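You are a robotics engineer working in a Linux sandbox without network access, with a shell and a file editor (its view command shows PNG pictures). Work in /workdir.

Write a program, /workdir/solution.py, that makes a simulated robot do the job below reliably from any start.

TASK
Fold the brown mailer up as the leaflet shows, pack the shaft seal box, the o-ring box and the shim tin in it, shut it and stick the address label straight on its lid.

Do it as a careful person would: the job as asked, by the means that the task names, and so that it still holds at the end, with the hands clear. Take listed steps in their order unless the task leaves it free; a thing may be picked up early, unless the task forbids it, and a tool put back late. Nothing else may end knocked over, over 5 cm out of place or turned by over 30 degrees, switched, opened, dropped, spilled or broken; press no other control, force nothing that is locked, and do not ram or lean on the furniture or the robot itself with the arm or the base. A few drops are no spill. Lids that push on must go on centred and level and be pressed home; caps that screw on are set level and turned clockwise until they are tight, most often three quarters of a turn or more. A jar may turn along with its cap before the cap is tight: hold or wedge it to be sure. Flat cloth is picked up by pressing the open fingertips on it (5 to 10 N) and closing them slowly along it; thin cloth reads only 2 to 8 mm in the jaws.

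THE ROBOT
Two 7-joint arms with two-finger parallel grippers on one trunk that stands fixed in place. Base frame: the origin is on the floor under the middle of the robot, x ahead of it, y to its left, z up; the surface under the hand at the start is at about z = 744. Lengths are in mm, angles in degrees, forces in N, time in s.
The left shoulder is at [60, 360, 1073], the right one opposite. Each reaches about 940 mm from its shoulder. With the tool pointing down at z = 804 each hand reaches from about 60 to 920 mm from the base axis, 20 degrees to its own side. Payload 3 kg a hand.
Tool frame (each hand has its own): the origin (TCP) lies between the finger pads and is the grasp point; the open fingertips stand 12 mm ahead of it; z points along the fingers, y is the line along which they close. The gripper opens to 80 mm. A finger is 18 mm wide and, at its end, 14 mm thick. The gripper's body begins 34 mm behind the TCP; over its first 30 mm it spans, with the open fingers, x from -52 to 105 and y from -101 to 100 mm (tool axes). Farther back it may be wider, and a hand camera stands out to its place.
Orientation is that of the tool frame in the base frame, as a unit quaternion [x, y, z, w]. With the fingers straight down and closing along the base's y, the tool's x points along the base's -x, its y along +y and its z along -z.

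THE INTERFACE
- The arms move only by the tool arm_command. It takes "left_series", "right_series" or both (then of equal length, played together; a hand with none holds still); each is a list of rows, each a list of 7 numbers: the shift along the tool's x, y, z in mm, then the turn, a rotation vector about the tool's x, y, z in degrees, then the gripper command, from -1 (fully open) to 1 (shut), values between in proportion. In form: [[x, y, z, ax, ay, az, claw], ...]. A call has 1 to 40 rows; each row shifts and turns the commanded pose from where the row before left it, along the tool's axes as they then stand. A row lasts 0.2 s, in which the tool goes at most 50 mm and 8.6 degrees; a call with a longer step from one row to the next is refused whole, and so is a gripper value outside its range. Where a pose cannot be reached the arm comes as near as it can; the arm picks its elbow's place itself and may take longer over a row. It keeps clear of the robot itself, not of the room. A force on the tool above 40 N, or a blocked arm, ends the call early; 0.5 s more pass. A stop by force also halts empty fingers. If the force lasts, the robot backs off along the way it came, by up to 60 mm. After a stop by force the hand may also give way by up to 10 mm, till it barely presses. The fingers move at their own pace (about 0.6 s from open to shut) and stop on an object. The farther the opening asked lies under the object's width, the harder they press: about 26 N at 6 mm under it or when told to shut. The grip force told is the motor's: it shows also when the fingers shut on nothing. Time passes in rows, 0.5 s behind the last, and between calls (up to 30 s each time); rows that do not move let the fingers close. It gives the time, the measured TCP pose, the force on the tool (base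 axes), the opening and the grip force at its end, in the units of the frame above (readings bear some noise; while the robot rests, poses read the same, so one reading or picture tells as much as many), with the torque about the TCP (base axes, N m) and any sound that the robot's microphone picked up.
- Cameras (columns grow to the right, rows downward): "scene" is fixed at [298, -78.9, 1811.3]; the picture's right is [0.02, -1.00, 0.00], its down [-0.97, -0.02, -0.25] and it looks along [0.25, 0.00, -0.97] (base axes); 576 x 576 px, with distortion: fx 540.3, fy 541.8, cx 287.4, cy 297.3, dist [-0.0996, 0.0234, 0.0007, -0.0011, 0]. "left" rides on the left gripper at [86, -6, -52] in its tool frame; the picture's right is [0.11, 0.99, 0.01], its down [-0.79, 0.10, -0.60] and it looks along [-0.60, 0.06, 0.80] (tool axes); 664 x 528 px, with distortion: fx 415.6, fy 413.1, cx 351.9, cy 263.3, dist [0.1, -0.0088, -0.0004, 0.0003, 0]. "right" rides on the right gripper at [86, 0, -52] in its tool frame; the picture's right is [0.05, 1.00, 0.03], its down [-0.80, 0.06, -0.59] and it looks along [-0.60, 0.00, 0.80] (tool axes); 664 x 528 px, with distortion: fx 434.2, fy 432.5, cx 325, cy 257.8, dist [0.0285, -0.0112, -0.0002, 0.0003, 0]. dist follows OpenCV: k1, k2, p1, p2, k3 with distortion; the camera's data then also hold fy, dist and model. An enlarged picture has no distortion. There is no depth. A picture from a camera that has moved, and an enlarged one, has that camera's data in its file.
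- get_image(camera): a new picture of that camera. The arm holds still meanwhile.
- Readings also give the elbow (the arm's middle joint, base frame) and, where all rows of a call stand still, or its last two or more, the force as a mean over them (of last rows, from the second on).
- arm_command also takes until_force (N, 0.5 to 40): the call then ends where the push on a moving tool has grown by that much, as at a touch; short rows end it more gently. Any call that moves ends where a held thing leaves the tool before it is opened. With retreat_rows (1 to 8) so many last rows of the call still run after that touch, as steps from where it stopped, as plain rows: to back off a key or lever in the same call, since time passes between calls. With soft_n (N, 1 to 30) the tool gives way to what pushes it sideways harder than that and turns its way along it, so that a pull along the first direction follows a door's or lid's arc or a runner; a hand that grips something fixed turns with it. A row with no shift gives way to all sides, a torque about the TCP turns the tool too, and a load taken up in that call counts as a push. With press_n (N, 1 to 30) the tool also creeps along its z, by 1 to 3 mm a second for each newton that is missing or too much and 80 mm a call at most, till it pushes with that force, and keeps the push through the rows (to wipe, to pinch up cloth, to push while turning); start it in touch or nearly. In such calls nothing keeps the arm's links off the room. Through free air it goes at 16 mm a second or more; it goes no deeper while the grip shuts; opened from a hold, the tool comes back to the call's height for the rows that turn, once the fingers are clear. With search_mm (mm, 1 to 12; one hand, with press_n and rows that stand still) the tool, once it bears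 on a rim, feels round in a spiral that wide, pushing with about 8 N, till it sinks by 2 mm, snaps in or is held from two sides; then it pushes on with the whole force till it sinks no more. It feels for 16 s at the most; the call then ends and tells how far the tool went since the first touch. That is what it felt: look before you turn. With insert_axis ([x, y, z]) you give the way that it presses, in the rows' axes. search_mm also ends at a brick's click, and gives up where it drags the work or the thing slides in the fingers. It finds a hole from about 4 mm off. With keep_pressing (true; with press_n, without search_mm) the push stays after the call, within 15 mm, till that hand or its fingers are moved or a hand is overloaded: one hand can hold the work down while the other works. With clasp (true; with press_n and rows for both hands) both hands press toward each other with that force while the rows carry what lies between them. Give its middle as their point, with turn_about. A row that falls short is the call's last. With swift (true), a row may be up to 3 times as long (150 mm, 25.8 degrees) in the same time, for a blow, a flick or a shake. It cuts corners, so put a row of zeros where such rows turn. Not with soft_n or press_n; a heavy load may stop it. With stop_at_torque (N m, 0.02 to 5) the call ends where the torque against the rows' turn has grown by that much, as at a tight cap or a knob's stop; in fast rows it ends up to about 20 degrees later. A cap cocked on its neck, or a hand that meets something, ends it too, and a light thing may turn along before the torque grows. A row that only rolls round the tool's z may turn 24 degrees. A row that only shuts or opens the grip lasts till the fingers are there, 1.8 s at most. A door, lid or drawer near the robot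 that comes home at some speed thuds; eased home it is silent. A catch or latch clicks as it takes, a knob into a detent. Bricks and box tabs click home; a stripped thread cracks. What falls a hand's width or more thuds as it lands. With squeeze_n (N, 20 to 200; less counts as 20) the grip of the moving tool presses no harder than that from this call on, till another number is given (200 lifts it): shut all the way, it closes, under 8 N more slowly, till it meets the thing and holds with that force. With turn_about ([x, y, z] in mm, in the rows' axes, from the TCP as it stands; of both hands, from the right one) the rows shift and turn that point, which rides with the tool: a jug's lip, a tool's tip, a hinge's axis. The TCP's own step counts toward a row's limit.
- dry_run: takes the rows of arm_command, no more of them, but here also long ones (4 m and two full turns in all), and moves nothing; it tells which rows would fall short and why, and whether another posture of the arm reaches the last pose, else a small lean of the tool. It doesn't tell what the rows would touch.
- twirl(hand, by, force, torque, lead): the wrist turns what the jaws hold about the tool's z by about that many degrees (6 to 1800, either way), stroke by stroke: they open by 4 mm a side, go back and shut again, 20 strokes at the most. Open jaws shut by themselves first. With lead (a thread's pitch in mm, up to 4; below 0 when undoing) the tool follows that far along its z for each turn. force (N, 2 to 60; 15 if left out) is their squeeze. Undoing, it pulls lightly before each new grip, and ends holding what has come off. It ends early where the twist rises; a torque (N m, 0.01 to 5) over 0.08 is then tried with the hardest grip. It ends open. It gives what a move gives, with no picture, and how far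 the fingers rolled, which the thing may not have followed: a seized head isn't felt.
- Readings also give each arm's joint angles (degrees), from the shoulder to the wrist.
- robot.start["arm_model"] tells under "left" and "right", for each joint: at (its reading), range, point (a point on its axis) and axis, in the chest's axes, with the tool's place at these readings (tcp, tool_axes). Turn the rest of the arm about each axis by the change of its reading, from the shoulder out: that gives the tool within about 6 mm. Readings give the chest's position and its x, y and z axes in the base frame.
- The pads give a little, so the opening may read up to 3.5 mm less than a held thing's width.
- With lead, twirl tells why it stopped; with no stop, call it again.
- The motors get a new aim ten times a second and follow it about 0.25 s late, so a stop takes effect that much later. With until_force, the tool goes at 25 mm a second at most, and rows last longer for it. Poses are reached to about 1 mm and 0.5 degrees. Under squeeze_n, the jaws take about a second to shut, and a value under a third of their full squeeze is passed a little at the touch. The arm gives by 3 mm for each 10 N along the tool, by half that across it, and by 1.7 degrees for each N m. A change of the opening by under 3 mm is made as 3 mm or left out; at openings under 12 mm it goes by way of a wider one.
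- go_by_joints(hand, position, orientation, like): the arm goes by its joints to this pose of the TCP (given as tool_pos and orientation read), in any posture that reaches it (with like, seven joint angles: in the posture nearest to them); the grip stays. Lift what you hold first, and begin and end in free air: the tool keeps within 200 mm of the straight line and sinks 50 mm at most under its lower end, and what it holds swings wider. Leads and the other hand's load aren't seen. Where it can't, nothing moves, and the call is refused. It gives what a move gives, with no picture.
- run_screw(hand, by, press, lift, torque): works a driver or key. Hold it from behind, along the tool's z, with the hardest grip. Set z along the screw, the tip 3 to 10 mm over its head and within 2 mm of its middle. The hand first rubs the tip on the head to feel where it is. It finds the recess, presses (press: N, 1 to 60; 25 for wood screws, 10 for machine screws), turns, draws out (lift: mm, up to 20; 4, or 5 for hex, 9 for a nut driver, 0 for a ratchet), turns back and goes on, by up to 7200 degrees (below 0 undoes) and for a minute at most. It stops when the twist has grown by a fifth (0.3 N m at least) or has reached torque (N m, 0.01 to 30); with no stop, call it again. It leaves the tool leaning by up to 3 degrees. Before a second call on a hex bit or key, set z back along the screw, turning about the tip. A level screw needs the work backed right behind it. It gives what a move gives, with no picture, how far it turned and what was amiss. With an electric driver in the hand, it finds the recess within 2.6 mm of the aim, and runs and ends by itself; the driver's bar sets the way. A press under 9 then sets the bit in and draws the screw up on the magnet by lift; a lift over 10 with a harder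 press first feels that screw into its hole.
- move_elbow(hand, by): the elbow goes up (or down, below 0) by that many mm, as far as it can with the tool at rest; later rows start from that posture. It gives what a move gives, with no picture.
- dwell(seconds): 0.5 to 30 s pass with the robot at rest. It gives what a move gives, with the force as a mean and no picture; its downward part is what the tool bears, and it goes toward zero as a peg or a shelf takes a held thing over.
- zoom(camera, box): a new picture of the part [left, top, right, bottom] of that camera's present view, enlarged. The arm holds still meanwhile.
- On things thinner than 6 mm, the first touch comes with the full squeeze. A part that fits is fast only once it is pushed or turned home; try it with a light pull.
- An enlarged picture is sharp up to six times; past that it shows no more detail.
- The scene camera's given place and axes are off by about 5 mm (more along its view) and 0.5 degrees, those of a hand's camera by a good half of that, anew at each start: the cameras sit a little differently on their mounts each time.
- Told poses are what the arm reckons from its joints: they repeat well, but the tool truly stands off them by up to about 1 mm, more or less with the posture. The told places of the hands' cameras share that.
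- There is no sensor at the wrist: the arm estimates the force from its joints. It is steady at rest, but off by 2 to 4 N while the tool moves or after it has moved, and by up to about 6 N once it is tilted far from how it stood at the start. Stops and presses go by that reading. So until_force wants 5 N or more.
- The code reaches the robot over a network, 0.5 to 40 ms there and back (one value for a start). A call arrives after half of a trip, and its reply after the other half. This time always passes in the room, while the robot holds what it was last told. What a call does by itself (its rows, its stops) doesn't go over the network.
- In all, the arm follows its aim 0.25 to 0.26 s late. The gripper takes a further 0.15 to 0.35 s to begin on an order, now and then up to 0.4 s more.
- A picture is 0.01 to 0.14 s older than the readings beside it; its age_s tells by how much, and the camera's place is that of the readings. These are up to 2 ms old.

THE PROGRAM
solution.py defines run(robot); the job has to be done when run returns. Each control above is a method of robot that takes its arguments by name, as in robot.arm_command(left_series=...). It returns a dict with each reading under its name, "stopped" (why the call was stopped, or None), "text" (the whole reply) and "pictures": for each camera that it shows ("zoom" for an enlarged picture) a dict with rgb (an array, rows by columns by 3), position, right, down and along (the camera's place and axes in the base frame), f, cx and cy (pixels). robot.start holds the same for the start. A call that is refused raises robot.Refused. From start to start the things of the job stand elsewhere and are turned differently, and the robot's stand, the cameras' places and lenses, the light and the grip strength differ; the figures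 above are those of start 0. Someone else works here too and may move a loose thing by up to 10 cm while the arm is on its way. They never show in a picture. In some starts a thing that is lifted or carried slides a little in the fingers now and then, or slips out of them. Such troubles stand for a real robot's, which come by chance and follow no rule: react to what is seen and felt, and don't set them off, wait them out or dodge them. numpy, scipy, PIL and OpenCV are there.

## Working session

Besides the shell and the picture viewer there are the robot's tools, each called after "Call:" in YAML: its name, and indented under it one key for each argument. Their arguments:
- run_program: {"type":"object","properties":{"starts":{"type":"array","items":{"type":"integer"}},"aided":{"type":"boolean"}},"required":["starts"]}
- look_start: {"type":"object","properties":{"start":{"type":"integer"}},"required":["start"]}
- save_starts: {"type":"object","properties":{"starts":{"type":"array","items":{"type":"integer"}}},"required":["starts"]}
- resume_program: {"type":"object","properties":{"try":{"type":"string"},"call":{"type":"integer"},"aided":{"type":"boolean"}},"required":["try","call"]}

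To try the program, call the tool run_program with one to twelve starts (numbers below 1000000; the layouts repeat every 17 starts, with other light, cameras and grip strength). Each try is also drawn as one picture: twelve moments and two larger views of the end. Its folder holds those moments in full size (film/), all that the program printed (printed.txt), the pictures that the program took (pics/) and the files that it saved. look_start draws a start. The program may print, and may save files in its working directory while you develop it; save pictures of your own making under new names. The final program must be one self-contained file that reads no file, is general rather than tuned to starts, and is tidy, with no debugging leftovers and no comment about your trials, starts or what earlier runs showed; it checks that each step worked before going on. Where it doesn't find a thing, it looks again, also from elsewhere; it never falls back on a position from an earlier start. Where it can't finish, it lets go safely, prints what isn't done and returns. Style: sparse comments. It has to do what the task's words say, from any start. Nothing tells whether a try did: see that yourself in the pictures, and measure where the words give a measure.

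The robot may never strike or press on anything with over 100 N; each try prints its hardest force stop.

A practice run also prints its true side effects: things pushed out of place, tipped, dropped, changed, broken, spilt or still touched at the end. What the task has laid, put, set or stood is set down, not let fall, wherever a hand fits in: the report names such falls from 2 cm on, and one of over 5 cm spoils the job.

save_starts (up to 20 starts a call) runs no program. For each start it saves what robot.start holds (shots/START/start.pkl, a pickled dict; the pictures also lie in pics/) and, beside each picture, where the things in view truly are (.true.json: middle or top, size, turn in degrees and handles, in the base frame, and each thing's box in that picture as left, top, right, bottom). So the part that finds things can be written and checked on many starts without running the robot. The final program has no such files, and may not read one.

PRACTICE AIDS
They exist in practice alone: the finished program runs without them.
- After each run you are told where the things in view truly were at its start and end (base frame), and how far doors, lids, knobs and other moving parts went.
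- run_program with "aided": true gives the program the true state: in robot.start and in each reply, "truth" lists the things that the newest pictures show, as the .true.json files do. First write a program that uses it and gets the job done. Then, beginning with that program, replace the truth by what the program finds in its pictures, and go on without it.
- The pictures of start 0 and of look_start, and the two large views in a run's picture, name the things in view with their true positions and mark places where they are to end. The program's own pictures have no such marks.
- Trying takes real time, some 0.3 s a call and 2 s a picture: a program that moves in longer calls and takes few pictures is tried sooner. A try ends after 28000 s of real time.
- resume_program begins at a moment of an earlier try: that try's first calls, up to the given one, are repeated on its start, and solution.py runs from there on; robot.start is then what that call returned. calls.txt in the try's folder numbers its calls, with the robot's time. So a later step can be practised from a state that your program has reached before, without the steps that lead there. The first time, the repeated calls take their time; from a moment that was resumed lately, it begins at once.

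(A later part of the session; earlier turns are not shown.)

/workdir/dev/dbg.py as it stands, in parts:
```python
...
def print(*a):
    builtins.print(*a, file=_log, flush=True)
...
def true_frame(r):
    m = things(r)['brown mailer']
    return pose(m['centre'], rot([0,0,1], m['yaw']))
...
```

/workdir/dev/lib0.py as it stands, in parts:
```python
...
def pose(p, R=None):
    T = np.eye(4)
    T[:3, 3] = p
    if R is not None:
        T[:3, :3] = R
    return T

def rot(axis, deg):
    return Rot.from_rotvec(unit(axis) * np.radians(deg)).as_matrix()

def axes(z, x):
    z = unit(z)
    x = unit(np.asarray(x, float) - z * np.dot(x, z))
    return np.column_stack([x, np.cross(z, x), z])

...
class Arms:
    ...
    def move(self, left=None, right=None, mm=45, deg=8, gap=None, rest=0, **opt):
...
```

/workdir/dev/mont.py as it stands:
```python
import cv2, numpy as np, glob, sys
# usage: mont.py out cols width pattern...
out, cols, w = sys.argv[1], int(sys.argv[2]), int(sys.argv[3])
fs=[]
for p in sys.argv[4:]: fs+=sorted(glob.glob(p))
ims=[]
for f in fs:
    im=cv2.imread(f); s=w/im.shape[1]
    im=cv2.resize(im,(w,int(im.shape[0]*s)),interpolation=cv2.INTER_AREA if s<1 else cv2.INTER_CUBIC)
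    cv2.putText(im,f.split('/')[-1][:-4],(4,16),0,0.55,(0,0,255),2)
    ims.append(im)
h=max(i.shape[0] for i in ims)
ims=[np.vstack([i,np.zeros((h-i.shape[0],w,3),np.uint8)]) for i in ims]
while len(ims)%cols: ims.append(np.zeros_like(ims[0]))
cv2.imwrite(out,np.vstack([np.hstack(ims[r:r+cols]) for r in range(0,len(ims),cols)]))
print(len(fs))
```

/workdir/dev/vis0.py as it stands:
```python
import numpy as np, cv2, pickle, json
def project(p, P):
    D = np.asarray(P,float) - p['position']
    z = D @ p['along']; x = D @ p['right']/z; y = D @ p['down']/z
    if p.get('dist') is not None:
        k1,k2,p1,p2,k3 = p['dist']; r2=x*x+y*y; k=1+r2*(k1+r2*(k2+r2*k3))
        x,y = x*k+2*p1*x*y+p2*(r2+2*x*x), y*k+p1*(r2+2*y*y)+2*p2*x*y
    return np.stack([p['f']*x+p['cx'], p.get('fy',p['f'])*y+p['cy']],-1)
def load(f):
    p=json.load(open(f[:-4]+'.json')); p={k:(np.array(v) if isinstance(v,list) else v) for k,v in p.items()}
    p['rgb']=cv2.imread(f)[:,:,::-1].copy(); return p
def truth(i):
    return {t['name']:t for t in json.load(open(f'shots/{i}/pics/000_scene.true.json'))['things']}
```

Call:
resume_program:
  try: "015_start14"
  call: 61
  aided: true

```text
start 14: the program ran to its end; ended at 497 s after 59 calls; force stops 0; side effects: none; picture: runs/017_start14/film.png
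truly, at the start (base frame, mm): brown mailer middle [509.0, -57.0, 746.0], turned -81.0 degrees; shaft seal box middle [648.0, 323.0, 754.0], turned 12.0 degrees; brown mailer inside top [512.0, -56.0, 747.0], turned -81.0 degrees; o-ring box middle [796.0, 110.0, 752.0], turned 170.0 degrees; shim tin middle [636.0, 228.0, 753.0], turned 161.0 degrees; address label middle [618.0, -300.0, 819.0], turned -106.0 degrees; label feeder middle [656.0, -311.0, 782.0], turned -106.0 degrees; brown mailer right inner wall middle [539.0, -249.0, 746.0], turned to 0.0 degrees (shut 90.0, open 0.0); brown mailer right wall top middle [533.0, -215.0, 746.0], turned to 0.0 degrees (shut 90.0, open 0.0); brown mailer right outer wall middle [528.0, -180.0, 746.0], turned to -0.0 degrees (shut 90.0, open 0.0); brown mailer right back ear middle [615.0, -158.0, 746.0], turned to 0.0 degrees (shut 90.0, open 0.0); brown mailer right front ear middle [439.0, -186.0, 746.0], turned to -0.0 degrees (shut 90.0, open 0.0); brown mailer right lid wing middle [703.0, -133.0, 746.0], turned to 0.0 degrees (shut 90.0, open 0.0); brown mailer back wall middle [598.0, -43.0, 746.0], turned to -0.0 degrees (shut 90.0, open 0.0); brown mailer left inner wall middle [478.0, 135.0, 746.0], turned to 0.0 degrees (shut 90.0, open 0.0); brown mailer front wall middle [419.0, -71.0, 746.0], turned to 0.0 degrees (shut 90.0, open 0.0)
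truly, at the end (base frame, mm): brown mailer middle [570.0, -11.0, 746.0], turned -90.0 degrees; shaft seal box middle [648.0, 323.0, 754.0], turned 12.0 degrees; brown mailer inside top [574.0, -11.0, 747.0], turned -90.0 degrees; o-ring box middle [823.0, 116.0, 752.0], turned -169.0 degrees; shim tin middle [637.0, 230.0, 753.0], turned 161.0 degrees; address label middle [618.0, -300.0, 819.0], turned -106.0 degrees; brown mailer front wall middle [503.0, -12.0, 776.0], turned to 75.4 degrees (shut 90.0, open 0.0); brown mailer right front ear middle [504.0, -128.0, 775.0], turned to -0.0 degrees (shut 90.0, open 0.0); brown mailer right outer wall middle [571.0, -136.0, 746.0], turned to 0.4 degrees (shut 90.0, open 0.0); brown mailer right wall top middle [571.0, -171.0, 746.0], turned to -0.0 degrees (shut 90.0, open 0.0); brown mailer left front ear middle [503.0, 104.0, 775.0], turned to 0.0 degrees (shut 90.0, open 0.0); brown mailer back wall middle [661.0, -11.0, 746.0], turned to -0.0 degrees (shut 90.0, open 0.0); brown mailer right inner wall middle [571.0, -206.0, 746.0], turned to 0.0 degrees (shut 90.0, open 0.0); brown mailer right back ear middle [660.0, -127.0, 746.0], turned to 0.4 degrees (shut 90.0, open 0.0); brown mailer left outer wall middle [570.0, 114.0, 746.0], turned to 0.0 degrees (shut 90.0, open 0.0); brown mailer left inner wall middle [569.0, 183.0, 746.0], turned to 0.0 degrees (shut 90.0, open 0.0)
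truly, parts that move: brown mailer right inner wall turns from 90 (shut) to 0 (open) degrees: 0 at the start, 0 to 0.1 on the way, 0 at the end; brown mailer right wall top turns from 90 (shut) to 0 (open) degrees: 0 at the start, 0 to 0.1 on the way, -0 at the end; brown mailer right outer wall turns from 90 (shut) to 0 (open) degrees: -0 at the start, -0 to 0.5 on the way, 0.4 at the end; brown mailer right back ear turns from 90 (shut) to 0 (open) degrees: 0 at the start, 0 to 0.4 on the way, 0.4 at the end; brown mailer right front ear turns from 90 (shut) to 0 (open) degrees: -0 at the start, -0 to -0 on the way, -0 at the end; brown mailer right lid wing turns from 90 (shut) to 0 (open) degrees: 0 at the start, 0 to 0 on the way, 0 at the end; brown mailer back wall turns from 90 (shut) to 0 (open) degrees: -0 at the start, -0 to 0.2 on the way, -0 at the end; brown mailer left inner wall turns from 90 (shut) to 0 (open) degrees: 0 at the start, 0 to 0 on the way, 0 at the end
```

```bash
cd /workdir; cat $(ls -d runs/* | tail -1)/log.txt; python3 dev/mont.py tmp/b.png 4 450 'runs/003_start14/pics/0[01][1-9]*.png'
```

```text
127 0 reached 126.6 [-0.06, -0.14, 0.01] rest 67.7 t 170.6 29
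127 0 reached 126.8 [-0.02, -0.14, 0.06] rest 70.0 t 182.8 56
127 0 reached 126.9 [-0.43, -0.13, 0.21] rest 71.1 t 194.3 82
127 0 reached 127.0 [-0.22, -0.29, -0.01] rest 71.9 t 204.2 103
127 5 reached 126.9 [-0.36, -0.34, 0.24] rest 74.8 t 219.6 131
127 15 reached 127.1 [-0.13, -0.36, 0.29] rest 75.4 t 244.8 182
127 30 reached 127.1 [-0.5, -0.07, 0.32] rest 75.4 t 285.1 255
127 60 reached 127.0 [-0.07, -0.26, 0.35] rest 75.4 t 355.7 404
127 120 reached 126.9 [-0.11, -0.24, 0.04] rest 75.4 t 487.3 612
127 0 reached 127.0 [-0.53, 0.0, 0.35] rest 75.4 t 496.8 632
7
```

View /workdir/tmp/b.png

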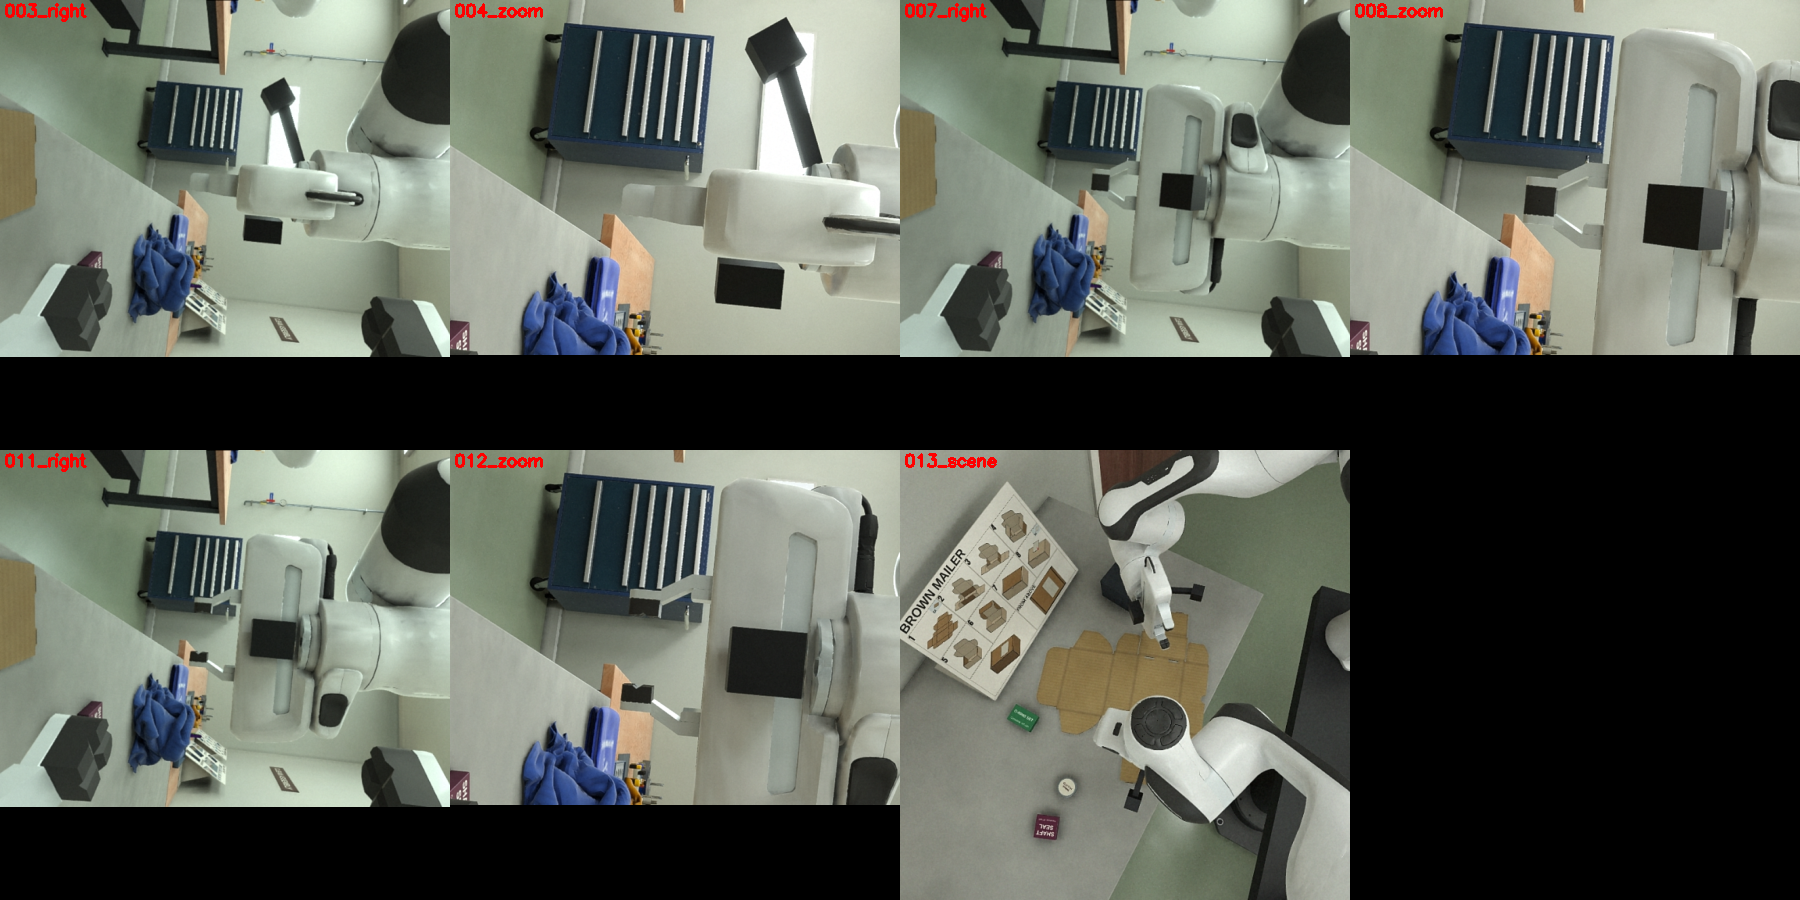

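```bash
cd /workdir && python3 -c "
import pickle,numpy as np
np.set_printoptions(precision=2,suppress=True,linewidth=200)
for i in (14,3):
  s=pickle.load(open(f'shots/{i}/start.pkl','rb'))
  print([k for k in s.keys()]) if i==14 else 0
  for h in ('left','right'):
    m=s['arm_model'][h]
    if i==14: print(h, m)
  print(s['chest position'], s['chest axes'])
for i in range(17):
  s=pickle.load(open(f'shots/{i}/start.pkl','rb'))
  from scipy.spatial.transform import Rotation as R
  o=[]
  for h in ('left','right'):
    Rm=R.from_quat(s[h+'_orientation']).as_matrix(); p=s['pictures'][h]
    o+=[np.round(Rm.T@(np.array(p['position'])-s[h+'_tool_pos'])), Rm.T@p['along'], round(p['f']), p['rgb'].shape[:2]]
  p=s['pictures']['scene']
  print(i,*o, np.round(p['position']), round(p['f']), p['rgb'].shape[:2])
"
```

```text
['stopped', 'text', 'time', 'left_tool_pos', 'left_orientation', 'left_ft_force', 'left_wrist_torque', 'left_grip_width', 'left_gripper_force', 'left_joint angles', 'left_elbow', 'right_tool_pos', 'right_orientation', 'right_ft_force', 'right_wrist_torque', 'right_grip_width', 'right_gripper_force', 'right_joint angles', 'right_elbow', 'chest position', 'chest axes', 'pictures', 'arm_model']
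left {'at': [-0.8, -5.55, 3.54, 130.91, 0.39, 54.64, 2.47], 'range': [[-164.0, 164.0], [-99.0, 99.0], [-164.0, 164.0], [6.0, 174.0], [-164.0, 164.0], [-33.0, 179.0], [-209.0, 119.0]], 'point': [[60.0, 360.0, 0.0], [60.0, 360.0, 0.0], [29.5, 359.6, 314.5], [111.5, 355.6, 322.5], [472.0, 339.4, 167.4], [472.0, 339.4, 167.4], [559.9, 335.6, 60.4]], 'axis': [[0.0, 0.0, -1.0], [-0.014, 0.9999, 0.0], [0.0966, 0.0014, -0.9953], [0.0476, 0.9989, 0.006], [-0.8146, 0.0354, 0.5789], [0.0436, 0.9991, 0.0004], [0.0002, -0.0004, 1.0]], 'slides': [False, False, False, False, False, False, False], 'tcp': [559.9, 335.6, -39.6], 'tool_axes': [[-1.0, 0.0005, 0.0002], [0.0005, 1.0, 0.0004], [-0.0002, 0.0004, -1.0]]}
right {'at': [8.05, -7.07, 5.73, 131.56, 0.85, 55.48, 13.26], 'range': [[-164.0, 164.0], [-99.0, 99.0], [-164.0, 164.0], [6.0, 174.0], [-164.0, 164.0], [-33.0, 179.0], [-209.0, 119.0]], 'point': [[60.0, -360.0, 0.0], [60.0, -360.0, 0.0], [21.5, -365.4, 313.6], [101.0, -345.9, 323.7], [454.2, -261.5, 174.0], [454.2, -261.5, 174.0], [539.8, -241.3, 67.0]], 'axis': [[0.0, 0.0, 1.0], [-0.14, 0.9901, 0.0], [-0.1219, -0.0172, 0.9924], [-0.2374, 0.9713, -0.0123], [0.802, 0.1888, -0.5668], [-0.2292, 0.9734, 0.0], [-0.0001, 0.0, -1.0]], 'slides': [False, False, False, False, False, False, False], 'tcp': [539.8, -241.3, -33.0], 'tool_axes': [[-1.0, 0.0002, 0.0002], [0.0002, 1.0, 0.0], [-0.0001, 0.0, -1.0]]}
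[0.1, 0.1, 1073.1] [[1.0, -0.0003, 0.0], [0.0003, 1.0, 0.0], [0.0, 0.0, 1.0]]
[-0.1, 0.0, 1073.0] [[1.0, 0.0004, 0.0], [-0.0004, 1.0, 0.0], [0.0, 0.0, 1.0]]
0 [ 86.  -5. -53.] [-0.6   0.06  0.8 ] 416 (528, 664) [ 86.   0. -52.] [-0.6  0.   0.8] 434 (528, 664) [ 298.  -79. 1811.] 540 (576, 576)
1 [ 89.   5. -49.] [-0.62 -0.07  0.78] 402 (528, 664) [ 86.  -4. -50.] [-0.52  0.03  0.86] 459 (528, 664) [ 185.  186. 2151.] 619 (576, 576)
2 [ 94.   3. -54.] [-0.52  0.05  0.85] 488 (528, 664) [ 92.  -2. -50.] [-0.5   0.04  0.87] 482 (528, 664) [ 165.  -45. 2111.] 683 (576, 576)
3 [ 85.  -3. -49.] [-0.52 -0.07  0.85] 434 (528, 664) [ 90.   1. -50.] [-0.61  0.02  0.79] 494 (528, 664) [ 205.  196. 1813.] 527 (576, 576)
4 [ 87.  -6. -50.] [-0.61 -0.03  0.79] 422 (528, 664) [ 92.  -3. -53.] [-0.51 -0.04  0.86] 458 (528, 664) [ -38.  136. 2048.] 688 (576, 576)
5 [ 94.  -5. -54.] [-0.62 -0.04  0.78] 441 (528, 664) [ 92.  -3. -51.] [-0.52  0.05  0.86] 430 (528, 664) [ 230.   64. 1748.] 499 (576, 576)
6 [ 89.   4. -54.] [-0.51  0.03  0.86] 510 (528, 664) [ 87.  -6. -52.] [-0.63  0.    0.78] 433 (528, 664) [ 328.  -60. 1815.] 491 (576, 576)
7 [ 89.  -3. -52.] [-0.52  0.07  0.85] 446 (528, 664) [ 91.   1. -51.] [-0.53 -0.02  0.85] 411 (528, 664) [ 216.   84. 1775.] 464 (576, 576)
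8 [ 90.   2. -53.] [-0.5   0.02  0.87] 451 (528, 664) [ 88.  -2. -52.] [-0.59  0.06  0.8 ] 500 (528, 664) [ 196.  165. 1814.] 472 (576, 576)
9 [ 86.  -0. -50.] [-0.6   0.04  0.8 ] 415 (528, 664) [ 92.  -6. -53.] [-0.6   0.02  0.8 ] 405 (528, 664) [ 318.  308. 1755.] 561 (576, 576)
10 [ 93.  -1. -53.] [-0.62 -0.05  0.79] 488 (528, 664) [ 94.  -5. -54.] [-0.56 -0.06  0.82] 445 (528, 664) [ 375. -105. 1788.] 518 (576, 576)
11 [ 91.  -6. -53.] [-0.61 -0.05  0.79] 449 (528, 664) [ 84.  -3. -51.] [-0.63  0.03  0.78] 489 (528, 664) [ 459.   68. 1841.] 430 (576, 576)
12 [ 94.  -6. -51.] [-0.58 -0.02  0.82] 501 (528, 664) [ 92.   1. -54.] [-0.61 -0.03  0.79] 499 (528, 664) [ 323. -220. 1796.] 462 (576, 576)
13 [ 88.   0. -53.] [-0.61  0.04  0.79] 454 (528, 664) [ 86.   4. -49.] [-0.56 -0.06  0.82] 510 (528, 664) [ 345.  -84. 1716.] 483 (576, 576)
14 [ 88.  -5. -50.] [-0.53  0.02  0.85] 427 (528, 664) [ 89.  -4. -49.] [-0.6  -0.02  0.8 ] 457 (528, 664) [ 475.  234. 1739.] 526 (576, 576)
15 [ 90.   6. -53.] [-0.57  0.01  0.82] 494 (528, 664) [ 86.   1. -49.] [-0.5   0.04  0.87] 408 (528, 664) [ 165.  146. 1740.] 515 (576, 576)
16 [ 91.  -1. -51.] [-0.5  -0.05  0.86] 428 (528, 664) [ 86.   2. -49.] [-0.57  0.07  0.82] 457 (528, 664) [ 500.  148. 1757.] 459 (576, 576)
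```

```bash
cd /workdir && python3 - <<'EOF'
import cv2,numpy as np
ims=[cv2.resize(cv2.imread(f'shots/{i}/pics/000_scene.png'),(330,330),interpolation=cv2.INTER_AREA) for i in range(17)]
ims.append(np.zeros_like(ims[0]))
cv2.imwrite('tmp/b.png',np.vstack([np.hstack(ims[r:r+6]) for r in range(0,18,6)]))
EOF
```

```text
(no output)
```

View /workdir/tmp/b.png

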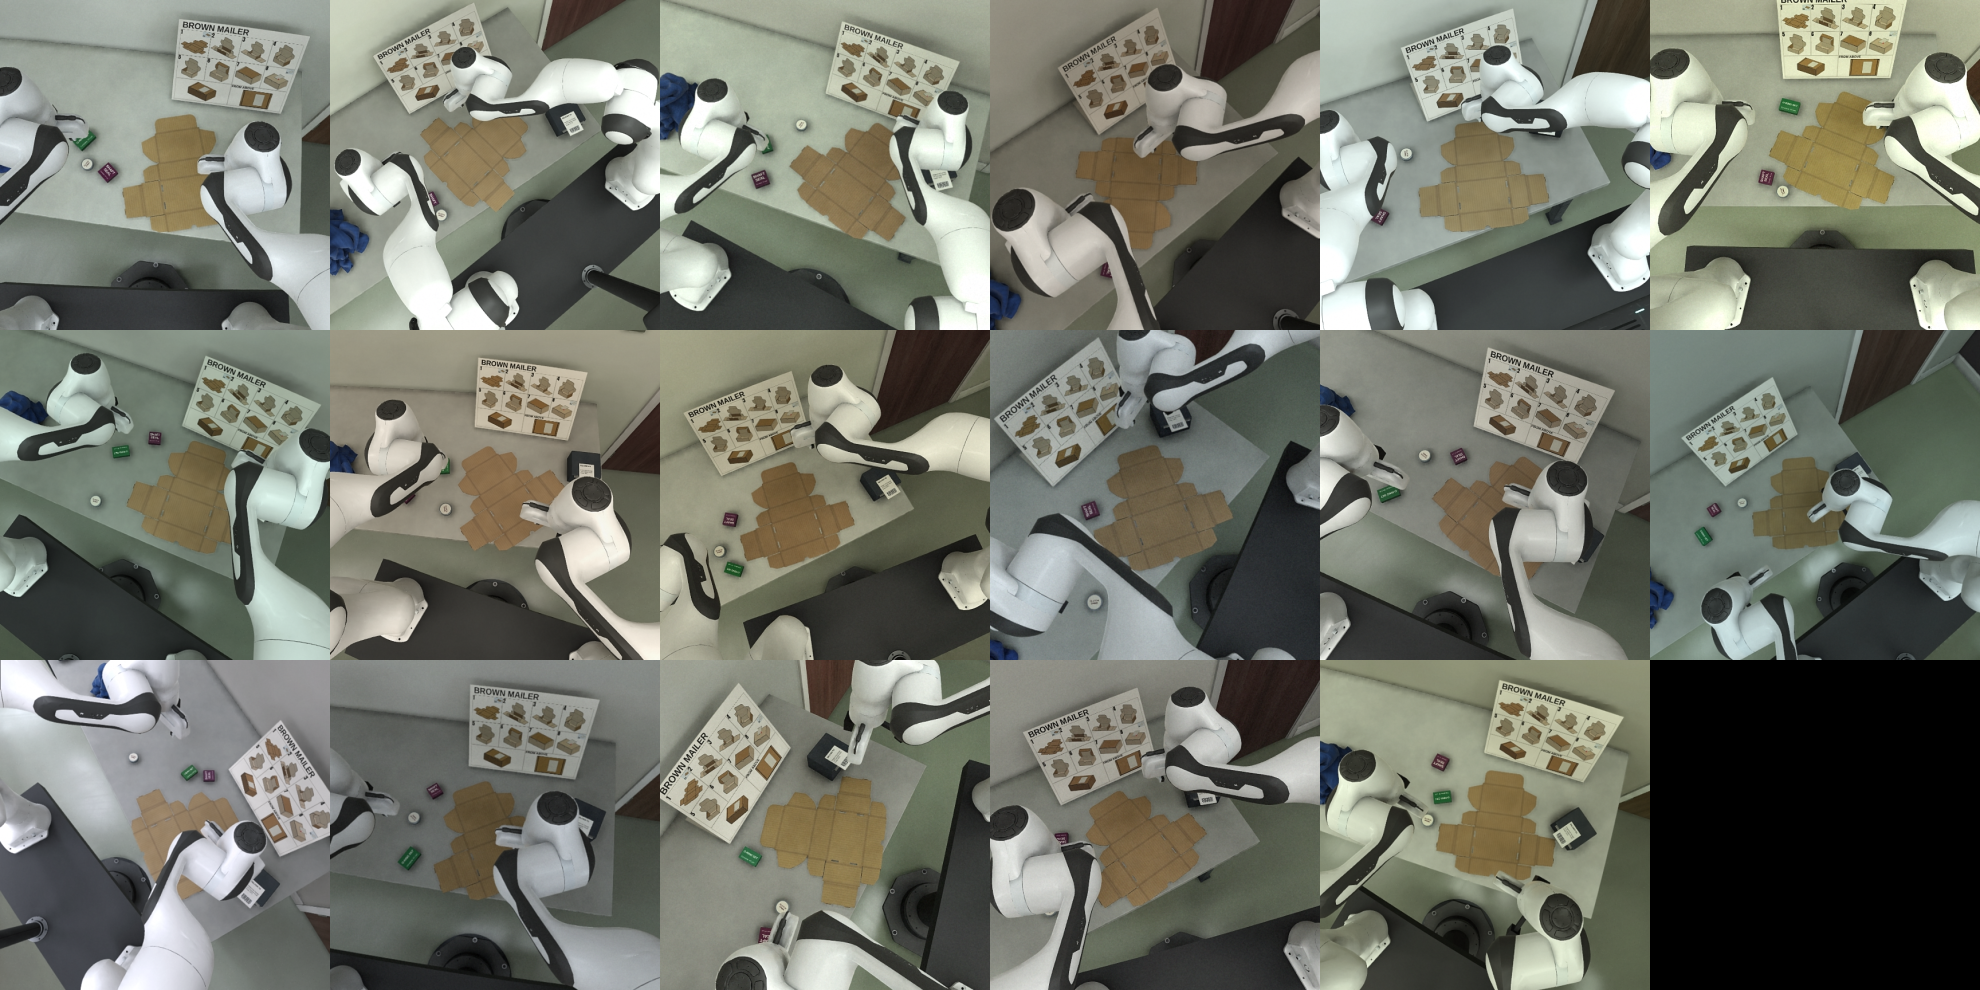

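```bash
cd /workdir && cat > dev/e9.py <<'EOF'
import pickle
def project(p, P):
    D = np.asarray(P,float) - p['position']
    z = D @ p['along']; x = D @ p['right']/z; y = D @ p['down']/z
    if p.get('dist') is not None:
        k1,k2,p1,p2,k3 = p['dist']; r2=x*x+y*y; k=1+r2*(k1+r2*(k2+r2*k3))
        x,y = x*k+2*p1*x*y+p2*(r2+2*x*x), y*k+p1*(r2+2*y*y)+2*p2*x*y
    return np.stack([p['f']*x+p['cx'], p.get('fy',p['f'])*y+p['cy']],-1)
def run(robot):
    A = Arms(robot); t0=time.time(); print(time.ctime())
    M = true_frame(robot.start)
    D = axes((0,0,-1),(-1,0,0))
    A.move(left=pose([200,760,1080],rot([0,0,1],70)@D), right=pose([200,-760,1080],rot([0,0,1],-70)@D)); print(A.r['left_joint angles'],A.r['right_joint angles'],A.r['time'],time.time()-t0)
    out={}
    r=robot.get_image(camera='scene'); out['scene']=r; p=r['pictures']['scene']
    P=np.array([[x,y,0,1] for x in (-235,235) for y in (-135,305)])@M.T
    uv=project(p,P[:,:3]); lo=uv.min(0); hi=uv.max(0)
    out['zoom']=robot.zoom(camera='scene',box=[int(max(0,lo[0])),int(max(0,lo[1])),int(min(576,hi[0])),int(min(576,hi[1]))])
    for k,c in enumerate([(-120,-20),(120,-20),(-70,190),(70,190)]):
        u=project(p,(M@[*c,0,1])[:3]); w=140*p['f']/(p['position'][2]-744)
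        out['z%d'%k]=robot.zoom(camera='scene',box=[int(max(0,u[0]-w)),int(max(0,u[1]-w)),int(min(576,u[0]+w)),int(min(576,u[1]+w))])
    print(time.time()-t0)
    pickle.dump(out,open('out.pkl','wb')); print(time.ctime())
EOF
cat dev/lib0.py dev/dbg.py dev/e9.py > solution.py
```

```text
(no output)
```

Call:
run_program:
  starts: [8,5,13]
  aided: true

```text
start 8: the program ran to its end; ended at 5 s after 7 calls; force stops 0; side effects: none; picture: runs/018_start8/film.png
truly, at the start (base frame, mm): brown mailer middle [427.0, 191.0, 745.0], turned -91.0 degrees; shaft seal box middle [556.0, 434.0, 752.0], turned 62.0 degrees; brown mailer inside top [431.0, 191.0, 746.0], turned -91.0 degrees; o-ring box middle [361.0, 470.0, 751.0], turned 55.0 degrees; shim tin middle [445.0, 505.0, 752.0], turned -96.0 degrees; address label middle [456.0, -200.0, 818.0], turned -78.0 degrees; brown mailer left inner wall middle [428.0, 385.0, 745.0], turned to 0.0 degrees (shut 90.0, open 0.0); brown mailer right lid wing middle [606.0, 83.0, 745.0], turned to 0.0 degrees (shut 90.0, open 0.0); brown mailer right back ear middle [515.0, 74.0, 745.0], turned to 0.0 degrees (shut 90.0, open 0.0); brown mailer left wall top middle [428.0, 350.0, 745.0], turned to 0.0 degrees (shut 90.0, open 0.0); brown mailer left outer wall middle [428.0, 316.0, 745.0], turned to -0.0 degrees (shut 90.0, open 0.0); label feeder middle [496.0, -191.0, 781.0], turned -78.0 degrees; brown mailer right wall top middle [425.0, 31.0, 745.0], turned to 0.0 degrees (shut 90.0, open 0.0); brown mailer right inner wall middle [425.0, -4.0, 745.0], turned to 0.0 degrees (shut 90.0, open 0.0); brown mailer lid middle [606.0, 189.0, 745.0], turned to -0.0 degrees (shut 90.0, open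 0.0); brown mailer right outer wall middle [425.0, 66.0, 745.0], turned to -0.0 degrees (shut 90.0, open 0.0)
truly, at the end (base frame, mm): brown mailer middle [427.0, 191.0, 745.0], turned -91.0 degrees; shaft seal box middle [556.0, 434.0, 752.0], turned 62.0 degrees; brown mailer inside top [431.0, 191.0, 746.0], turned -91.0 degrees; o-ring box middle [361.0, 470.0, 751.0], turned 55.0 degrees; shim tin middle [445.0, 505.0, 752.0], turned -96.0 degrees; address label middle [456.0, -200.0, 818.0], turned -78.0 degrees; blue work t-shirt middle [442.0, 894.0, 785.0], its own corners (two of the hem, then the upper outer ends) [[309.0, 875.0, 745.0], [446.0, 911.0, 744.0], [359.0, 781.0, 747.0], [355.0, 940.0, 744.0]], the middle of its top edge [576.0, 880.0, 752.0], 13% lying open
truly, parts that move: brown mailer left inner wall turns from 90 (shut) to 0 (open) degrees: 0 at the start, 0 to 0 on the way, 0 at the end; brown mailer right lid wing turns from 90 (shut) to 0 (open) degrees: 0 at the start, 0 to 0 on the way, 0 at the end; brown mailer right back ear turns from 90 (shut) to 0 (open) degrees: 0 at the start, 0 to 0 on the way, 0 at the end; brown mailer left wall top turns from 90 (shut) to 0 (open) degrees: 0 at the start, 0 to 0 on the way, 0 at the end; brown mailer left outer wall turns from 90 (shut) to 0 (open) degrees: -0 at the start, -0 to -0 on the way, -0 at the end; brown mailer right wall top turns from 90 (shut) to 0 (open) degrees: 0 at the start, 0 to 0 on the way, 0 at the end; brown mailer right inner wall turns from 90 (shut) to 0 (open) degrees: 0 at the start, 0 to 0 on the way, 0 at the end; brown mailer lid turns from 90 (shut) to 0 (open) degrees: -0 at the start, -0 to -0 on the way, -0 at the end

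start 5: the program ran to its end; ended at 4 s after 7 calls; force stops 0; side effects: none; picture: runs/018_start5/film.png
truly, at the start (base frame, mm): brown mailer middle [452.0, -5.0, 744.0], turned -112.0 degrees; shaft seal box middle [406.0, 226.0, 751.0], turned -11.0 degrees; brown mailer inside top [456.0, -6.0, 745.0], turned -112.0 degrees; o-ring box middle [679.0, 152.0, 751.0], turned -105.0 degrees; shim tin middle [357.0, 166.0, 751.0], turned 19.0 degrees; address label middle [581.0, -270.0, 817.0], turned -96.0 degrees; brown mailer right back ear middle [491.0, -146.0, 744.0], turned to 0.0 degrees (shut 90.0, open 0.0); brown mailer right lid wing middle [579.0, -170.0, 744.0], turned to 0.0 degrees (shut 90.0, open 0.0); label feeder middle [621.0, -275.0, 780.0], turned -96.0 degrees; brown mailer right outer wall middle [405.0, -120.0, 744.0], turned to -0.0 degrees (shut 90.0, open 0.0); brown mailer right wall top middle [392.0, -153.0, 744.0], turned to 0.0 degrees (shut 90.0, open 0.0); brown mailer right inner wall middle [379.0, -184.0, 744.0], turned to 0.0 degrees (shut 90.0, open 0.0); brown mailer back wall middle [536.0, -39.0, 744.0], turned to -0.0 degrees (shut 90.0, open 0.0); brown mailer lid middle [618.0, -73.0, 744.0], turned to -0.0 degrees (shut 90.0, open 0.0); brown mailer left inner wall middle [526.0, 175.0, 744.0], turned to 0.0 degrees (shut 90.0, open 0.0); brown mailer right front ear middle [326.0, -78.0, 744.0], turned to -0.0 degrees (shut 90.0, open 0.0)
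truly, at the end (base frame, mm): brown mailer middle [452.0, -5.0, 744.0], turned -112.0 degrees; shaft seal box middle [406.0, 226.0, 751.0], turned -11.0 degrees; brown mailer inside top [456.0, -6.0, 745.0], turned -112.0 degrees; o-ring box middle [679.0, 152.0, 751.0], turned -105.0 degrees; shim tin middle [357.0, 166.0, 751.0], turned 19.0 degrees; address label middle [581.0, -270.0, 817.0], turned -96.0 degrees; blue work t-shirt middle [532.0, 718.0, 784.0], its own corners (two of the hem, then the upper outer ends) [[399.0, 713.0, 744.0], [539.0, 734.0, 744.0], [439.0, 614.0, 746.0], [450.0, 773.0, 743.0]], the middle of its top edge [664.0, 690.0, 751.0], 13% lying open
truly, parts that move: brown mailer right back ear turns from 90 (shut) to 0 (open) degrees: 0 at the start, 0 to 0 on the way, 0 at the end; brown mailer right lid wing turns from 90 (shut) to 0 (open) degrees: 0 at the start, 0 to 0 on the way, 0 at the end; brown mailer right outer wall turns from 90 (shut) to 0 (open) degrees: -0 at the start, -0 to -0 on the way, -0 at the end; brown mailer right wall top turns from 90 (shut) to 0 (open) degrees: 0 at the start, 0 to 0 on the way, 0 at the end; brown mailer right inner wall turns from 90 (shut) to 0 (open) degrees: 0 at the start, 0 to 0 on the way, 0 at the end; brown mailer back wall turns from 90 (shut) to 0 (open) degrees: -0 at the start, -0 to -0 on the way, -0 at the end; brown mailer lid turns from 90 (shut) to 0 (open) degrees: -0 at the start, -0 to -0 on the way, -0 at the end; brown mailer left inner wall turns from 90 (shut) to 0 (open) degrees: 0 at the start, 0 to 0 on the way, 0 at the end

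start 13: the program ran to its end; ended at 4 s after 7 calls; force stops 0; side effects: none; picture: runs/018_start13/film.png
truly, at the start (base frame, mm): brown mailer middle [561.0, -80.0, 739.0], turned -61.0 degrees; shaft seal box middle [776.0, 191.0, 747.0], turned -49.0 degrees; brown mailer inside top [565.0, -78.0, 741.0], turned -61.0 degrees; o-ring box middle [508.0, 229.0, 746.0], turned -28.0 degrees; shim tin middle [658.0, 246.0, 746.0], turned 53.0 degrees; address label middle [679.0, -348.0, 813.0], turned -109.0 degrees; brown mailer right front ear middle [540.0, -224.0, 739.0], turned to -0.0 degrees (shut 90.0, open 0.0); brown mailer front wall middle [482.0, -123.0, 739.0], turned to 0.0 degrees (shut 90.0, open 0.0); brown mailer right outer wall middle [622.0, -189.0, 739.0], turned to -0.0 degrees (shut 90.0, open 0.0); brown mailer right wall top middle [639.0, -219.0, 739.0], turned to 0.0 degrees (shut 90.0, open 0.0); brown mailer right inner wall middle [655.0, -249.0, 739.0], turned to 0.0 degrees (shut 90.0, open 0.0); brown mailer right back ear middle [696.0, -138.0, 739.0], turned to 0.0 degrees (shut 90.0, open 0.0); brown mailer back wall middle [641.0, -36.0, 739.0], turned to -0.0 degrees (shut 90.0, open 0.0); brown mailer left front ear middle [427.0, -21.0, 739.0], turned to -0.0 degrees (shut 90.0, open 0.0); brown mailer left lid wing middle [668.0, 100.0, 739.0], turned to 0.0 degrees (shut 90.0, open 0.0); brown mailer left outer wall middle [501.0, 30.0, 739.0], turned to -0.0 degrees (shut 90.0, open 0.0)
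truly, at the end (base frame, mm): brown mailer middle [561.0, -80.0, 739.0], turned -61.0 degrees; shaft seal box middle [776.0, 191.0, 747.0], turned -49.0 degrees; brown mailer inside top [565.0, -78.0, 741.0], turned -61.0 degrees; o-ring box middle [508.0, 229.0, 746.0], turned -28.0 degrees; shim tin middle [658.0, 246.0, 746.0], turned 53.0 degrees; address label middle [679.0, -348.0, 813.0], turned -109.0 degrees
truly, parts that move: brown mailer right front ear turns from 90 (shut) to 0 (open) degrees: -0 at the start, -0 to -0 on the way, -0 at the end; brown mailer front wall turns from 90 (shut) to 0 (open) degrees: 0 at the start, 0 to 0 on the way, 0 at the end; brown mailer right outer wall turns from 90 (shut) to 0 (open) degrees: -0 at the start, -0 to -0 on the way, -0 at the end; brown mailer right wall top turns from 90 (shut) to 0 (open) degrees: 0 at the start, 0 to 0 on the way, 0 at the end; brown mailer right inner wall turns from 90 (shut) to 0 (open) degrees: 0 at the start, 0 to 0 on the way, 0 at the end; brown mailer right back ear turns from 90 (shut) to 0 (open) degrees: 0 at the start, 0 to 0 on the way, 0 at the end; brown mailer back wall turns from 90 (shut) to 0 (open) degrees: -0 at the start, -0 to -0 on the way, -0 at the end; brown mailer left front ear turns from 90 (shut) to 0 (open) degrees: -0 at the start, -0 to -0 on the way, -0 at the end
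```

```bash
cd /workdir; for d in $(ls -d runs/* | tail -3); do echo $d; cat $d/log.txt; done
```

```text
runs/018_start13
Mon Jan  4 11:55:30 2027
[-36.1, -25.8, -31.8, 139.7, -15.0, 63.6, 11.7] [-30.0, -27.9, -37.2, 139.9, -18.4, 64.2, 14.2] 3.9 2.562657356262207
6.405343055725098
Mon Jan  4 11:55:37 2027
runs/018_start5
Mon Jan  4 11:55:30 2027
[-38.0, -25.5, -30.2, 140.0, -14.0, 63.1, 10.5] [-28.3, -28.7, -38.8, 139.8, -19.0, 64.6, 14.8] 3.6 2.4708433151245117
6.532073974609375
Mon Jan  4 11:55:36 2027
runs/018_start8
Mon Jan  4 11:55:30 2027
[-60.9, -22.1, -9.2, 140.0, -3.8, 62.0, 2.5] [-17.7, -33.5, -47.6, 139.3, -26.1, 67.0, 20.6] 4.7 3.3149757385253906
7.67655873298645
Mon Jan  4 11:55:38 2027
```

```bash
cd /workdir && cat > dev/rect.py <<'EOF'
import sys,pickle,numpy as np,cv2
sys.path.insert(0,'dev')
from vis0 import project
from lib0 import *
o=pickle.load(open('runs/018_start5/out.pkl','rb'))
M=pose([452,-5,744],rot([0,0,1],-112.2))
s=3.6
xs=np.arange(-240,240,1/s); ys=np.arange(310,-140,-1/s)
X,Y=np.meshgrid(xs,ys)
def rect(M):
    P=np.stack([X,Y,0*X+1.5,0*X+1],-1)@M.T
    out=np.zeros(X.shape+(3,),np.uint8)
    for k in ('zoom','z0','z1','z2','z3'):
        p=o[k]['pictures']['zoom']; p={a:(np.array(b) if isinstance(b,list) else b) for a,b in p.items()}
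        uv=project(p,P[...,:3]).astype(np.float32)
        im=cv2.remap(p['rgb'],uv[...,0],uv[...,1],cv2.INTER_CUBIC)
        ok=(uv[...,0]>2)&(uv[...,1]>2)&(uv[...,0]<p['rgb'].shape[1]-3)&(uv[...,1]<p['rgb'].shape[0]-3)
        out[ok]=im[ok]
    return out
# centre by symmetry
for it in range(2):
    out=rect(M); f=out.astype(float); m=((f[...,0]-f[...,2])/(f.sum(-1)+1)>0.16).astype(np.uint8)
    m=cv2.morphologyEx(m,cv2.MORPH_CLOSE,np.ones((15,15))); n,l,st,c=cv2.connectedComponentsWithStats(m); m=l==1+np.argmax(st[1:,4])
    rows=[(ys[i],xs[m[i]].mean()) for i in range(len(ys)) if m[i].sum()>100 and (abs(ys[i])<45 or 245<ys[i]<265 or -100<ys[i]<-70)]
    a,b=np.polyfit(*np.array(rows).T,1); yc=np.mean([Y[m&(abs(X-k*125)<20)&(abs(Y)<70)&(abs(X)>147)].mean() if 0 else Y[m&(abs(X-k*185)<20)].mean() for k in (-1,1)])
    print(a,b,yc); M=M@pose([b,yc,0],rot([0,0,1],-np.degrees(a)))
out=rect(M)[...,::-1].copy()
for v in range(-240,311,10):
    for w in range(-240,311,10):
        cv2.circle(out,(int((v+240)*s),int((310-w)*s)),2 if v%50==0 and w%50==0 else 0,(0,0,255),-1 if v%50==0 and w%50==0 else 2)
for v in range(-200,301,50):
    cv2.putText(out,str(v),(int((v+240)*s)-12,14),0,0.5,(255,0,0),1); cv2.putText(out,str(v),(0,int((310-v)*s)+4),0,0.5,(255,0,0),1)
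cv2.imwrite('tmp/b.png',out); print(o['zoom']['pictures']['zoom']['rgb'].shape)
cs,_=cv2.findContours(m.astype(np.uint8),cv2.RETR_EXTERNAL,cv2.CHAIN_APPROX_NONE)
c=cv2.approxPolyDP(max(cs,key=len),2.5,True)[:,0]
print([(round(xs[a],1),round(ys[b],1)) for a,b in c.tolist()].__repr__().replace('np.float64',''))
EOF
python3 dev/rect.py
```

```text
-0.002703876819938601 2.9168855898375234 5.591763907657921
-5.661517998288069e-05 -0.022543632067117306 0.009883586962503604
(576, 576, 3)
[((-63.9), (291.1)), ((-71.4), (285.8)), ((-75.6), (278.9)), ((-77.2), (267.5)), ((-77.2), (237.5)), ((-81.4), (236.9)), ((-82.8), (235.6)), ((-83.1), (229.7)), ((-135.3), (210.3)), ((-135.0), (171.9)), ((-125.8), (156.7)), ((-113.9), (141.7)), ((-100.6), (130.3)), ((-90.3), (125.6)), ((-90.8), (119.7)), ((-119.7), (117.5)), ((-143.6), (104.2)), ((-144.2), (68.6)), ((-142.5), (64.2)), ((-142.8), (60.0)), ((-156.4), (60.3)), ((-156.7), (57.2)), ((-159.4), (56.1)), ((-223.1), (52.5)), ((-223.1), (42.5)), ((-225.6), (40.0)), ((-225.8), (21.4)), ((-223.1), (19.2)), ((-222.8), (-18.6)), ((-225.6), (-21.9)), ((-225.6), (-39.4)), ((-222.8), (-43.1)), ((-222.5), (-53.1)), ((-156.7), (-56.7)), ((-155.8), (-60.3)), ((-142.8), (-60.6)), ((-142.5), (-64.7)), ((-144.2), (-68.1)), ((-143.6), (-103.6)), ((-118.3), (-117.8)), ((-91.1), (-119.4)), ((-90.3), (-121.1)), ((-86.7), (-121.7)), ((-11.1), (-121.4)), ((-9.4), (-116.1)), ((-5.8), (-112.2)), ((-2.8), (-111.1)), ((5.8), (-112.2)), ((10.3), (-116.4)), ((11.4), (-121.4)), ((90.3), (-121.4)), ((91.9), (-119.2)), ((118.9), (-117.5)), ((143.6), (-103.9)), ((144.2), (-67.2)), ((142.5), (-64.7)), ((142.8), (-60.3)), ((155.3), (-60.3)), ((156.7), (-59.7)), ((157.2), (-56.1)), ((222.8), (-53.1)), ((223.1), (-42.2)), ((225.6), (-40.6)), ((225.8), (-21.7)), ((223.1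), (-18.1)), ((223.3), (19.4)), ((225.8), (21.4)), ((225.8), (39.7)), ((223.1), (43.1)), ((223.1), (53.1)), ((157.2), (56.4)), ((156.1), (60.6)), ((143.3), (60.6)), ((143.1), (64.7)), ((144.2), (66.1)), ((143.9), (103.9)), ((119.7), (117.5)), ((94.4), (119.2)), ((90.6), (120.6)), ((90.6), (125.8)), ((99.7), (129.7)), ((108.6), (136.4)), ((117.8), (146.1)), ((125.6), (156.4)), ((135.3), (172.2)), ((136.1), (207.8)), ((135.0), (211.9)), ((118.9), (216.7)), ((117.5), (218.1)), ((109.2), (220.0)), ((83.1), (229.7)), ((82.8), (235.8)), ((77.2), (237.8)), ((77.2), (270.8)), ((75.8), (278.3)), ((71.1), (286.1)), ((63.3), (291.7)), ((51.9), (293.3)), ((-57.5), (292.8))]
```

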